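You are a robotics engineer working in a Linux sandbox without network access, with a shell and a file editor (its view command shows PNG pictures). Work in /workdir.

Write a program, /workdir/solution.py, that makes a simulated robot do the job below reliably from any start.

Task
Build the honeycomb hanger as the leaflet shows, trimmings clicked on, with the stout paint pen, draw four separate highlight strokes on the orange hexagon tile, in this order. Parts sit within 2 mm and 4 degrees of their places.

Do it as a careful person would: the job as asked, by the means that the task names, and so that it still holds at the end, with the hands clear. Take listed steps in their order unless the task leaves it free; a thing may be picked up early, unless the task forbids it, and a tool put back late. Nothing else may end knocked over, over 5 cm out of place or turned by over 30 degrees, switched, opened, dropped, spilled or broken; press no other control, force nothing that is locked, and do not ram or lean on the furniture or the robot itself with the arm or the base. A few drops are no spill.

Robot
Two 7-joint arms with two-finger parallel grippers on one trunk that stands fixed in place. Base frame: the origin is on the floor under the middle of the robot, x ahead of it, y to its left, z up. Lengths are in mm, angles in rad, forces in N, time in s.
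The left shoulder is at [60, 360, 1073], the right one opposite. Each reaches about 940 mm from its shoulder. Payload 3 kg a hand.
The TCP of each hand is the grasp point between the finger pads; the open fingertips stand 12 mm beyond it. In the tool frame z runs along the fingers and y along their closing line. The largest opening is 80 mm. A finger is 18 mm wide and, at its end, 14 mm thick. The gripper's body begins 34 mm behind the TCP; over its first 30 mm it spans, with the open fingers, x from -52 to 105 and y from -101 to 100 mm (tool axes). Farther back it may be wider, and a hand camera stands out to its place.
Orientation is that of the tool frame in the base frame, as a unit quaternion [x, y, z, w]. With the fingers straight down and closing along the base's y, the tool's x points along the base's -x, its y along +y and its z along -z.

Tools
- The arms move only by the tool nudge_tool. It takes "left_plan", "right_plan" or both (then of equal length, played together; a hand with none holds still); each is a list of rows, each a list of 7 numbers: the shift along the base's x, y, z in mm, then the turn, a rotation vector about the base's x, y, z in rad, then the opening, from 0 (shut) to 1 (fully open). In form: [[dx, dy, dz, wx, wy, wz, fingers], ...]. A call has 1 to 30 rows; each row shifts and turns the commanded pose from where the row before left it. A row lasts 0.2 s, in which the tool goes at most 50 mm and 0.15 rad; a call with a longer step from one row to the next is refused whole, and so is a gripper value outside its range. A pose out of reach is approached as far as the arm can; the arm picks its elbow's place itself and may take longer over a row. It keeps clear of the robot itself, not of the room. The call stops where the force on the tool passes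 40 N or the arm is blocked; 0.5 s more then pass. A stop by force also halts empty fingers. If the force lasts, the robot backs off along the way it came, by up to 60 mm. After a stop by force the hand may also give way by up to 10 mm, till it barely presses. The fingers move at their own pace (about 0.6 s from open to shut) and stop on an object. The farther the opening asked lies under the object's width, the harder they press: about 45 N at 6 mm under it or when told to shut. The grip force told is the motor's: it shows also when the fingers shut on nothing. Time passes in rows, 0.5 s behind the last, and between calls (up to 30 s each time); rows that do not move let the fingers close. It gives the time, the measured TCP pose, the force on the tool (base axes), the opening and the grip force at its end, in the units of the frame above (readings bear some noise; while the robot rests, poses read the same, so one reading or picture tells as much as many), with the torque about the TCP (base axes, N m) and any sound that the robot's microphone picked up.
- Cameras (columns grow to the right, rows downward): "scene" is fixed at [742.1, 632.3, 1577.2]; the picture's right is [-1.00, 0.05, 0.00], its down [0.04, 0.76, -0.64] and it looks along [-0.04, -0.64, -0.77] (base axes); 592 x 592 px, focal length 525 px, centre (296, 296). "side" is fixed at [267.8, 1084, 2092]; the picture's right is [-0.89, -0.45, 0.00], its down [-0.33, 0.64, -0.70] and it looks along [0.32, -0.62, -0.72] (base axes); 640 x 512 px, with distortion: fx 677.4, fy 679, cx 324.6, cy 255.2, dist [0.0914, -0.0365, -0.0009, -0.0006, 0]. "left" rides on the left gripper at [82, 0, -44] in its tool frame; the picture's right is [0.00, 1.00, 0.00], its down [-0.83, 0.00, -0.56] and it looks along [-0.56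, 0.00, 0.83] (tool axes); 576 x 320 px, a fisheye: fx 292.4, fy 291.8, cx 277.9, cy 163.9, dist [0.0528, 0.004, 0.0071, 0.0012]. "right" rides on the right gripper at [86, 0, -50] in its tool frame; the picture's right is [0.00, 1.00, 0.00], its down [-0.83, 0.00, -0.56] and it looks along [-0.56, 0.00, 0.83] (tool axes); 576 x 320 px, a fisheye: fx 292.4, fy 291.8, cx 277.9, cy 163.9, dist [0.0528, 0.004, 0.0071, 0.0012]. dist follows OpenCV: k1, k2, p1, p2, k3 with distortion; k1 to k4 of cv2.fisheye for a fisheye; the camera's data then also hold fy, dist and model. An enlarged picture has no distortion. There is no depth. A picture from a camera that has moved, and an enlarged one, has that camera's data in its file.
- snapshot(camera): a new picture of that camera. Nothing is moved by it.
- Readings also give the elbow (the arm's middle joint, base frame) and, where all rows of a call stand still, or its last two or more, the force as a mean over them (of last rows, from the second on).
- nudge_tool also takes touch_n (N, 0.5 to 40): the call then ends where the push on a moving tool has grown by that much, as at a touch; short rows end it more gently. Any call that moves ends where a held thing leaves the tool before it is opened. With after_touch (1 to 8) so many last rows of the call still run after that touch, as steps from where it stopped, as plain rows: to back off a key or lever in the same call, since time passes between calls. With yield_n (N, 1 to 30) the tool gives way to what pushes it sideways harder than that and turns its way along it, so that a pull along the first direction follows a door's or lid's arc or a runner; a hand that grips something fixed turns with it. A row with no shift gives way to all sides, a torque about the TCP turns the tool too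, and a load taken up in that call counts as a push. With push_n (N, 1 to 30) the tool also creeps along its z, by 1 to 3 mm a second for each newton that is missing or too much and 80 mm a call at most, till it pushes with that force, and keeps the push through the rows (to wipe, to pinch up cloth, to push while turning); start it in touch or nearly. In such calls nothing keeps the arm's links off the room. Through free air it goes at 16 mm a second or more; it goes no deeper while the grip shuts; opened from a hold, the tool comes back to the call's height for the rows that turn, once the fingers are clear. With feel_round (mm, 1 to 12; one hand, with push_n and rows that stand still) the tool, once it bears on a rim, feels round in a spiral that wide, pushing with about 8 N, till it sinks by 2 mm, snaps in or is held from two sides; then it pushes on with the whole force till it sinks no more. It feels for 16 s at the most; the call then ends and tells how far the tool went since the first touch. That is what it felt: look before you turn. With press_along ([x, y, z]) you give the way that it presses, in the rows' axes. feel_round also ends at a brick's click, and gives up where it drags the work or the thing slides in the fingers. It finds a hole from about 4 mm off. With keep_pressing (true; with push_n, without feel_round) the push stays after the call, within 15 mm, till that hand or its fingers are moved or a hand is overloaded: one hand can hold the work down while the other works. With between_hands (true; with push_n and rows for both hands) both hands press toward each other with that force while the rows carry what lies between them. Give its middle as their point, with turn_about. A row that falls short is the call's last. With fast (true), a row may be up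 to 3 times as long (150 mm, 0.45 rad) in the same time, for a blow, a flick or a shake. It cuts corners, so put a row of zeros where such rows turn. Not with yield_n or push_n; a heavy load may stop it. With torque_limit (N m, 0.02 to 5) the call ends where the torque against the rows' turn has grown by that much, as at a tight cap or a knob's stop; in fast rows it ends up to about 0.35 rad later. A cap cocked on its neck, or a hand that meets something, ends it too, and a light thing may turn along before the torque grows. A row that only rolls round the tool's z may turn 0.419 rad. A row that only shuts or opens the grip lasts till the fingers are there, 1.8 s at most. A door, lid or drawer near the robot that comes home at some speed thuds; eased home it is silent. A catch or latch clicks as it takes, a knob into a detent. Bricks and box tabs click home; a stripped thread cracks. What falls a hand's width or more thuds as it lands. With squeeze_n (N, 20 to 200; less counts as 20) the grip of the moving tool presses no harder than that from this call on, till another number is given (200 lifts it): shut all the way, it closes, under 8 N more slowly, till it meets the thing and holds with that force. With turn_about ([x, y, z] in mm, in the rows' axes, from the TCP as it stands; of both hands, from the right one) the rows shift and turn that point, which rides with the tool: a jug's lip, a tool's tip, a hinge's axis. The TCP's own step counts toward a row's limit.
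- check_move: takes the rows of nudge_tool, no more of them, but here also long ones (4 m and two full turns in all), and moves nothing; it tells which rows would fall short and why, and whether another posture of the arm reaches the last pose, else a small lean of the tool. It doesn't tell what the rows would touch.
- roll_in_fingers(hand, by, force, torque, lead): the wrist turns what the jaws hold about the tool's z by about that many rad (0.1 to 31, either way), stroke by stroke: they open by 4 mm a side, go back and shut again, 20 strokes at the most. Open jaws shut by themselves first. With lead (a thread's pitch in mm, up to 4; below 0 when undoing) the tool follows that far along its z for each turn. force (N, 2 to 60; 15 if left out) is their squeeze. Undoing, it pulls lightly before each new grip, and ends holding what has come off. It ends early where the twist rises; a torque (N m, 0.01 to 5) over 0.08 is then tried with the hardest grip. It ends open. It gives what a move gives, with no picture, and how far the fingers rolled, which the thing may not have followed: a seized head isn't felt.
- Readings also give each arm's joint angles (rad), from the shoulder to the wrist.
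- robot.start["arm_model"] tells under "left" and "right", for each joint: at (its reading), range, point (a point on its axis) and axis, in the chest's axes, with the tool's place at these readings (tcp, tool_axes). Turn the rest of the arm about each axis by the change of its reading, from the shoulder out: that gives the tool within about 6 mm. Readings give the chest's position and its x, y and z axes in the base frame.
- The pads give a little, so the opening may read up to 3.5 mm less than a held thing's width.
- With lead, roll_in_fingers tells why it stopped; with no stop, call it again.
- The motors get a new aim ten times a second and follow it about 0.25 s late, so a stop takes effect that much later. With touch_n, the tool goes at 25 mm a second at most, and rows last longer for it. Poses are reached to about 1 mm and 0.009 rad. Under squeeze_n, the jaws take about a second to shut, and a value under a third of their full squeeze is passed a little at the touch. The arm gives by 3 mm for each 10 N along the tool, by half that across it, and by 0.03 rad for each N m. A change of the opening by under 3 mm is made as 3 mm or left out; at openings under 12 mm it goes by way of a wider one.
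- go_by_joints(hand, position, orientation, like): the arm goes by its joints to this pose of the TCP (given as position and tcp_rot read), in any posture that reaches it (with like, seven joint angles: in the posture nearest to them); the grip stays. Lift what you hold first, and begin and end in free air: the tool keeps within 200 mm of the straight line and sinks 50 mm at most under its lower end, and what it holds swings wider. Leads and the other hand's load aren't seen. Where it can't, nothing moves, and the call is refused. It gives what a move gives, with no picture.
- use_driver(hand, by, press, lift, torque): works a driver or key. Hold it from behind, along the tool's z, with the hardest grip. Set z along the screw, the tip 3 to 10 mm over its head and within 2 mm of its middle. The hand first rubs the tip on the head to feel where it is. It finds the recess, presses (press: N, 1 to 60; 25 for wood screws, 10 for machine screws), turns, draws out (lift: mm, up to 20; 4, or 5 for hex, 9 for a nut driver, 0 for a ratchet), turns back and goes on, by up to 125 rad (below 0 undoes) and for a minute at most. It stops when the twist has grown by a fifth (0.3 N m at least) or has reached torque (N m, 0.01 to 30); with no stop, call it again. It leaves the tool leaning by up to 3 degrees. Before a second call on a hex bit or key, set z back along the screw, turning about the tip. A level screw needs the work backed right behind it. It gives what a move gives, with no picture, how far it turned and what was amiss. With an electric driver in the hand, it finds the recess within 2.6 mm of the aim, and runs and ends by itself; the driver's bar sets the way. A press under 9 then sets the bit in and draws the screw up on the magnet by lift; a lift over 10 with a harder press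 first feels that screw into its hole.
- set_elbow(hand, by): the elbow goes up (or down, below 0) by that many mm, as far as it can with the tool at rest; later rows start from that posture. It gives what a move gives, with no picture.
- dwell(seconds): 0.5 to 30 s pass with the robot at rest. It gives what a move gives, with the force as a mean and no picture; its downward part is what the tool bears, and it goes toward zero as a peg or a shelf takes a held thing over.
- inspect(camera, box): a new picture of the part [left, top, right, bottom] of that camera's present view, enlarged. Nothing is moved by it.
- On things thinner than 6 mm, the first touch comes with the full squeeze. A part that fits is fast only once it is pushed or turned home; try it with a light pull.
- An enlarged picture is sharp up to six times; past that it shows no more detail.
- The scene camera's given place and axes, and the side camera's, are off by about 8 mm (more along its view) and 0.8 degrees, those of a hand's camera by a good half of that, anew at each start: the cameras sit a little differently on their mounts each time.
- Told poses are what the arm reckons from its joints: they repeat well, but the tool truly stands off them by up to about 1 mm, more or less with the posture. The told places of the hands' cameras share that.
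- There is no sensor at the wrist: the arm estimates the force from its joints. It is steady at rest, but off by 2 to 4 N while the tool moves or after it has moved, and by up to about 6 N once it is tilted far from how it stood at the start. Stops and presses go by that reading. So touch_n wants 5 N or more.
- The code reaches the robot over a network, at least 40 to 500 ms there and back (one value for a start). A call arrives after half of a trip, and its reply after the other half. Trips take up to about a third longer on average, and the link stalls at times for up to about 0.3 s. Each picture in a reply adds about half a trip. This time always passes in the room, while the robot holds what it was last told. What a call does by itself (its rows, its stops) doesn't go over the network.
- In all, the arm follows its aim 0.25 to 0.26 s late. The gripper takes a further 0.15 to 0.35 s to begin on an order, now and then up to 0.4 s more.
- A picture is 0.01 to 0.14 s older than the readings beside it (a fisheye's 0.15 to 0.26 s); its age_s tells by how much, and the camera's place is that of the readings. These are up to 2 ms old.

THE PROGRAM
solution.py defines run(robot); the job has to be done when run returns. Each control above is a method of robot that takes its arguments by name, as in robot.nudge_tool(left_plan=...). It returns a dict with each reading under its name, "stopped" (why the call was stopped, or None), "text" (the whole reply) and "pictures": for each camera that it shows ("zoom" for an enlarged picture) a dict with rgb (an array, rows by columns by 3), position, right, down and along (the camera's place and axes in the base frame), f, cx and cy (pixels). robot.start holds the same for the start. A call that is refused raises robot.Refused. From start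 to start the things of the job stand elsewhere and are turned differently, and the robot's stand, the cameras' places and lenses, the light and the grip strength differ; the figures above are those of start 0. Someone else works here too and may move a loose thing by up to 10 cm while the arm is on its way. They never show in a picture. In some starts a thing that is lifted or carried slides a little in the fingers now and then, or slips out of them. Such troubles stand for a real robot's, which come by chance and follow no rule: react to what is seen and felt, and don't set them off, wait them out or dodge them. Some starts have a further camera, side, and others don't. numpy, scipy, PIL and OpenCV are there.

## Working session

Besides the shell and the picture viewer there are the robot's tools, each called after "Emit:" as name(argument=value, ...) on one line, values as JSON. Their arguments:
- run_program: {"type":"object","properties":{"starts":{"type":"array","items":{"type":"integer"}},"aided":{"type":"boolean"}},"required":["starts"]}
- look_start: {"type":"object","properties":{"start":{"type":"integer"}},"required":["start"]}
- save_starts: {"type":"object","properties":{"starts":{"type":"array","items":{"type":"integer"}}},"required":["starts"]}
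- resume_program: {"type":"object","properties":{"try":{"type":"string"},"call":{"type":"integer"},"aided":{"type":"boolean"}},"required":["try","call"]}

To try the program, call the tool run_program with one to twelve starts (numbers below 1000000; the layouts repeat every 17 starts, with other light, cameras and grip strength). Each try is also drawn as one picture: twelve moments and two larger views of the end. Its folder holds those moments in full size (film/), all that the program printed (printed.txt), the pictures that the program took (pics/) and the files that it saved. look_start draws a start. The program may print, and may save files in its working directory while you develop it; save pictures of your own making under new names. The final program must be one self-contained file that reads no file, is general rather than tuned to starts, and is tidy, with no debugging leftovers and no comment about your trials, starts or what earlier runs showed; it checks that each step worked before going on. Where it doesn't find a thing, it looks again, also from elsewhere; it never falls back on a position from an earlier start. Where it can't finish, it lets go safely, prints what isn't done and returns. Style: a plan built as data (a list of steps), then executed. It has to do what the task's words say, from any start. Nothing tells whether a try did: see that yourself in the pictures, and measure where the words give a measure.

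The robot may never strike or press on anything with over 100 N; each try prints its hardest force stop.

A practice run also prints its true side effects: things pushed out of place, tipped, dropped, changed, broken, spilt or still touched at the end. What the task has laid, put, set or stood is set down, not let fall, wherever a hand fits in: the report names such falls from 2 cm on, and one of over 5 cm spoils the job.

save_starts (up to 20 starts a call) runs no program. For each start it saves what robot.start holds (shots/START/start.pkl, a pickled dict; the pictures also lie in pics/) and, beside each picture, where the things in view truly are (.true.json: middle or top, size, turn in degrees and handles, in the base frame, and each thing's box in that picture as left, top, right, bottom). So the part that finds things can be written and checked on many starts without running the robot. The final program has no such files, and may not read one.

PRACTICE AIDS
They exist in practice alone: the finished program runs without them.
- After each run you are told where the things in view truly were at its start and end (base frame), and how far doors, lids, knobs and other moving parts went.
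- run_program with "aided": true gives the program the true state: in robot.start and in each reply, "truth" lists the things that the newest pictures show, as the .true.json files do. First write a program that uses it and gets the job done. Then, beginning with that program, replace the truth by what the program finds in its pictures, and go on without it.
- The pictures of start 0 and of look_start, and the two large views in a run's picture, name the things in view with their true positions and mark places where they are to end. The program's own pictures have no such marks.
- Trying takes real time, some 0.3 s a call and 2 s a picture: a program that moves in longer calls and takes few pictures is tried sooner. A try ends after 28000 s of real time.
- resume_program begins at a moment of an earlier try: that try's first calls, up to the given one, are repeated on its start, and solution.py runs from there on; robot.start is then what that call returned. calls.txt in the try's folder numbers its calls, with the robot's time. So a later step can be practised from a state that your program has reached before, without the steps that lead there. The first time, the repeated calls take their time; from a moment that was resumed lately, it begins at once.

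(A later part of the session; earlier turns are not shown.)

```bash
cd /workdir && sed -n '138,156p;196,236p' runs/026_start41/debug.txt | cut -c1-200
```

```text
#134 t224 carry<mount<attempt l 17r  -> [696.3  96.2 792.4] [-74.7   0.2] gap 13.9 37 F [ 0.5 -2.3  0.9]  
#135 L53 measure_load<line_up<thread l sunflower q0.98 n84 [696.2  95.9 776.8] yaw32.3 lean0.8 d0.3 err(fwd,left,up) [ 0.13  0.22 -0.16] -0.7 0.1s
#136 L54 sight<sight_frame<line_up l frame q0.94 n255 [711.7  39.1 739.8] yaw105.3 lean0.1 d0.5 err(fwd,left,up) [-0.34 -0.86 -0.17] 0.3 0.1s
#137 t226 approach<_approach<thread l 3r  -> [696.3  96.2 790. ] [-73.7   0.2] gap 13.9 38 F [ 0.4 -1.5  0.6]  
#138 t227 approach<_approach<thread l 4r  -> [696.2  96.4 787.6] [-73.8   0.6] gap 13.9 38 F [ 0.3 -1.7  0.8]  
#139 t229 approach<_approach<thread l 4r  -> [695.9  96.5 783.4] [-73.7   0.8] gap 13.9 37 F [-0.5 -1.3 -0.6]  
   approach miss [-0.26  0.27 -0.49] [-0.06  0.34] held [-0.18 -0.09 15.56]
#140 t231 lower<thread<mount l 14r {'touch_n': 8} -> [696.7  96.2 777.4] [-73.7   0.2] gap 13.9 37 F [ 0.6 -1.3  1.2] TOUCH 
#141 t235 lower<mount<attempt l 26r {'touch_n': 15} -> [696.9  95.9 777.3] [-73.7   0.3] gap 13.9 38 F [-0.3 -1.2  1.7] TOUCH 
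#142 t237 grip<let_go<mount l 5r  -> [696.9  95.9 776.8] [-73.7   0.3] gap 27.9 0 F [ 0.1 -1.1  0.4]  
#143 t238 let_go<mount<attempt l 6r  -> [696.2  95.4 842.4] [-73.7   0.3] gap 27.9 0 F [ 0.6 -0.2 -0.8]  
#144 L55 sight<sight_frame<mount l frame q0.93 n328 [712.4  39.1 739.9] yaw105.3 lean0.2 d0.6 err(fwd,left,up) [-0.14 -0.26 -0.09] 0.3 0.1s
#145 t240 press_home<mount<attempt l 2r  -> [696.9  96.9 806. ] [-73.7   0.1] gap 0.0 29 F [ 0.6 -0.7  0.4]  
#146 t241 press_home<mount<attempt l 3r  -> [696.9  95.6 792.4] [-73.7   0.1] gap 0.0 29 F [ 0.2 -2.4  0.7]  
#147 t248 lower<press_home<mount l 30r {'touch_n': 32} -> [697.9  95.  787.5] [-73.7   0.2] gap 0.0 29 F [-0.4 -1.6  4.2] TOUCH heard: snap
#148 t249 press_home<mount<attempt l 4r  -> [695.5  96.2 805.7] [-73.7  -0. ] gap 0.0 29 F [-1.  -2.7  0.3]  
#149 t250 press_home<mount<attempt l 3r  -> [695.7  96.5 851. ] [-73.7  -0. ] gap 40.1 0 F [-0.4 -0.7  0.1]  
#150 L56 sight<sight_frame<seated l frame q0.93 n368 [712.8  39.3 739.8] yaw105.3 lean0.4 d0.6 err(fwd,left,up) [-0.52 -0.69 -0.24] 0.3 0.1s
#151 L57 seated<mount<attempt l sunflower q0.97 n260 [697.2  96.1 760. ] yaw108.4 lean0.6 d0.3 err(fwd,left,up) [-0.34 -0.71  0.04] 0.4 0.1s
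#187 L69 measure_load<line_up<thread r bow q0.84 n325 [673.5  21.3 778.6] yaw106.3 lean3.2 d3.9 err(fwd,left,up) [-5.05 -1.42  1.61] 0.3 0.3s
#188 L70 sight<sight_frame<line_up r frame q0.91 n174 [715.4  35.6 739.8] yaw105.9 lean0.1 d1.6 err(fwd,left,up) [-1.63  0.65 -0.25] -0.1 0.1s
#189 t320 approach<_approach<thread r 3r  -> [670.9  25.7 791.2] [105.7   2.7] gap 14.3 37 F [0.4 0.  1.6]  
#190 t322 approach<_approach<thread r 4r  -> [672.2  26.4 787. ] [105.7   2.7] gap 14.3 37 F [ 0.1 -0.3  1.1]  
#191 t323 approach<_approach<thread r 3r  -> [671.1  25.6 786.2] [105.7   2.3] gap 14.3 38 F [0.2 0.7 1.4]  
   approach miss [-0.55 -0.59  1.2 ] [ 0.  -0.2] held [ 3.67 -0.63 16.6 ]
#192 t325 lower<thread<mount r 16r {'touch_n': 8} -> [672.2  26.6 784.6] [105.7   2. ] gap 14.3 37 F [-0.4 -0.1  1.3] TOUCH 
#193 t326 thread<mount<attempt r 3r  -> [671.5  26.3 793.4] [105.7   2.3] gap 14.3 38 F [-1.5  1.5 -1.1]  
#194 L71 measure_load<line_up<thread r bow q0.84 n332 [672.4  24.7 775.9] yaw105.8 lean1.1 d1.4 err(fwd,left,up) [-3.41 -0.73  1.93] -0.2 0.1s
#195 L72 sight<sight_frame<line_up r frame q0.91 n210 [715.6  35.6 739.9] yaw105.8 lean0.1 d0.3 err(fwd,left,up) [-1.67  0.4  -0.05] -0.2 0.1s
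#196 t328 approach<_approach<thread r 2r  -> [672.1  25.1 792.2] [105.7   1.6] gap 14.6 38 F [-0.9  1.7  0.2]  
#197 t330 approach<_approach<thread r 4r  -> [672.1  25.3 788.5] [105.7   1.6] gap 14.6 37 F [-0.6  1.8  1.7]  
#198 t331 approach<_approach<thread r 3r  -> [672.7  25.4 786.2] [105.7   1.6] gap 14.6 37 F [-0.8  1.8  1.4]  
   approach miss [ 0.41 -0.06  0.31] [-0.  0.] held [ 2.49 -0.46 17.38]
#199 t332 lower<thread<mount r 15r {'touch_n': 8} -> [673.   25.7 784.5] [105.7   1.6] gap 14.6 38 F [-0.9  2.   1.8] TOUCH 
#200 t334 thread<mount<attempt r 3r  -> [672.8  25.6 793.8] [105.7   1.6] gap 14.6 38 F [-0.4  1.4 -0.1]  
#201 L73 measure_load<line_up<thread r bow q0.84 n331 [673.4  24.8 775.7] yaw105.7 lean0.9 d1.3 err(fwd,left,up) [-2.31 -1.02  0.69] -0.3 0.1s
#202 L74 sight<sight_frame<line_up r frame q0.94 n209 [715.5  35.5 739.8] yaw105.9 lean0.3 d0.2 err(fwd,left,up) [-1.72  0.54 -0.23] -0.1 0.1s
#203 t336 approach<_approach<thread r 2r  -> [672.3  25.5 792.6] [105.7   0.9] gap 14.6 37 F [-0.6  1.4  1. ]  
#204 t337 approach<_approach<thread r 4r  -> [672.2  25.3 789.1] [105.7   0.9] gap 14.6 38 F [-0.3  0.6  2.1]  
#205 t338 approach<_approach<thread r 3r  -> [672.5  25.5 786.9] [106.3   0.7] gap 14.6 37 F [-0.8  1.   1.9]  
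   approach miss [0.22 0.09 0.53] [ 0.37 -0.17] held [ 1.39 -0.34 18.08]
#206 t340 lower<thread<mount r 15r {'touch_n': 8} -> [672.7  25.6 784.5] [106.3   0.8] gap 14.6 38 F [-1.5  0.9  1.3] TOUCH 
#207 t342 thread<mount<attempt r 4r  -> [672.5  25.7 794.1] [106.3   0.8] gap 14.6 38 F [-0.4  0.3 -0.3]  
#208 L75 measure_load<line_up<thread r bow q0.85 n331 [673.1  24.7 776. ] yaw106.3 lean0.5 d0.0 err(fwd,left,up) [-2.36 -0.73 -0.01] 0.3 0.1s
#209 L76 sight<sight_frame<line_up r frame q0.97 n155 [715.4  35.9 739.6] yaw105.9 lean0.3 d0.4 err(fwd,left,up) [-1.36  0.53 -0.38] -0.1 0.1s
#210 t344 approach<_approach<thread r 3r  -> [672.5  24.  793.1] [105.7   0.8] gap 14.6 38 F [0.  1.  0.6]  
#211 t346 approach<_approach<thread r 4r  -> [673.2  23.8 789.3] [105.7   0.8] gap 14.6 38 F [-0.1  1.   1.2]  
#212 t347 approach<_approach<thread r 4r  -> [672.2  24.  785.8] [105.7   0.8] gap 14.6 37 F [0.6 0.6 1.4]  
   approach miss [-0.56  0.17 -0.43] [-0.19 -0.02] held [ 1.38 -0.33 18.09]
#213 t350 lower<thread<mount r 14r {'touch_n': 8} -> [673.3  24.3 779.8] [106.3   0.8] gap 14.6 37 F [0.4 1.5 1.4] TOUCH 
#214 t353 lower<mount<attempt r 26r {'touch_n': 15} -> [673.2  23.9 779.8] [106.3   0.8] gap 14.6 38 F [0.3 1.  1.3] TOUCH 
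#215 t355 grip<let_go<mount r 5r  -> [672.9  23.8 779.5] [106.3   0.8] gap 28.6 0 F [ 0.   1.5 -1.1]  
#216 t357 let_go<mount<attempt r 6r  -> [672.3  23.9 844.9] [106.3   0.9] gap 28.6 0 F [ 1.7 -0.7 -1.6]  
#217 L77 sight<sight_frame<mount r frame q0.90 n255 [714.9  35.7 739.7] yaw105.8 lean0.0 d0.5 err(fwd,left,up) [-1.7   0.09 -0.32] -0.2 0.1s
#218 t359 press_home<mount<attempt r 2r  -> [672.4  23.1 806.8] [106.3   0.1] gap 0.0 29 F [ 0.  -0.3  0.6]  
#219 t360 press_home<mount<attempt r 3r  -> [672.5  24.  793. ] [106.1   0.1] gap 0.0 29 F [0.3 0.1 2.2]  
#220 t366 lower<press_home<mount r 30r {'touch_n': 32} -> [673.7  24.8 788.3] [106.2  -0.1] gap 0.0 29 F [-0.2 -0.2  3.7] TOUCH heard: snap
#221 t368 press_home<mount<attempt r 4r  -> [671.9  23.1 807.1] [106.3   0.2] gap 0.0 29 F [-0.9 -0.3 -0.6]  
#222 t369 press_home<mount<attempt r 3r  -> [671.8  23.  851.8] [106.3   0.2] gap 40.1 0 F [-0.8 -0.3 -1. ]  
#223 L78 sight<sight_frame<seated r frame q0.84 n173 [716.1  36.5 739.8] yaw105.9 lean0.2 d1.4 err(fwd,left,up) [-1.89  0.03 -0.15] -0.1 0.1s
```

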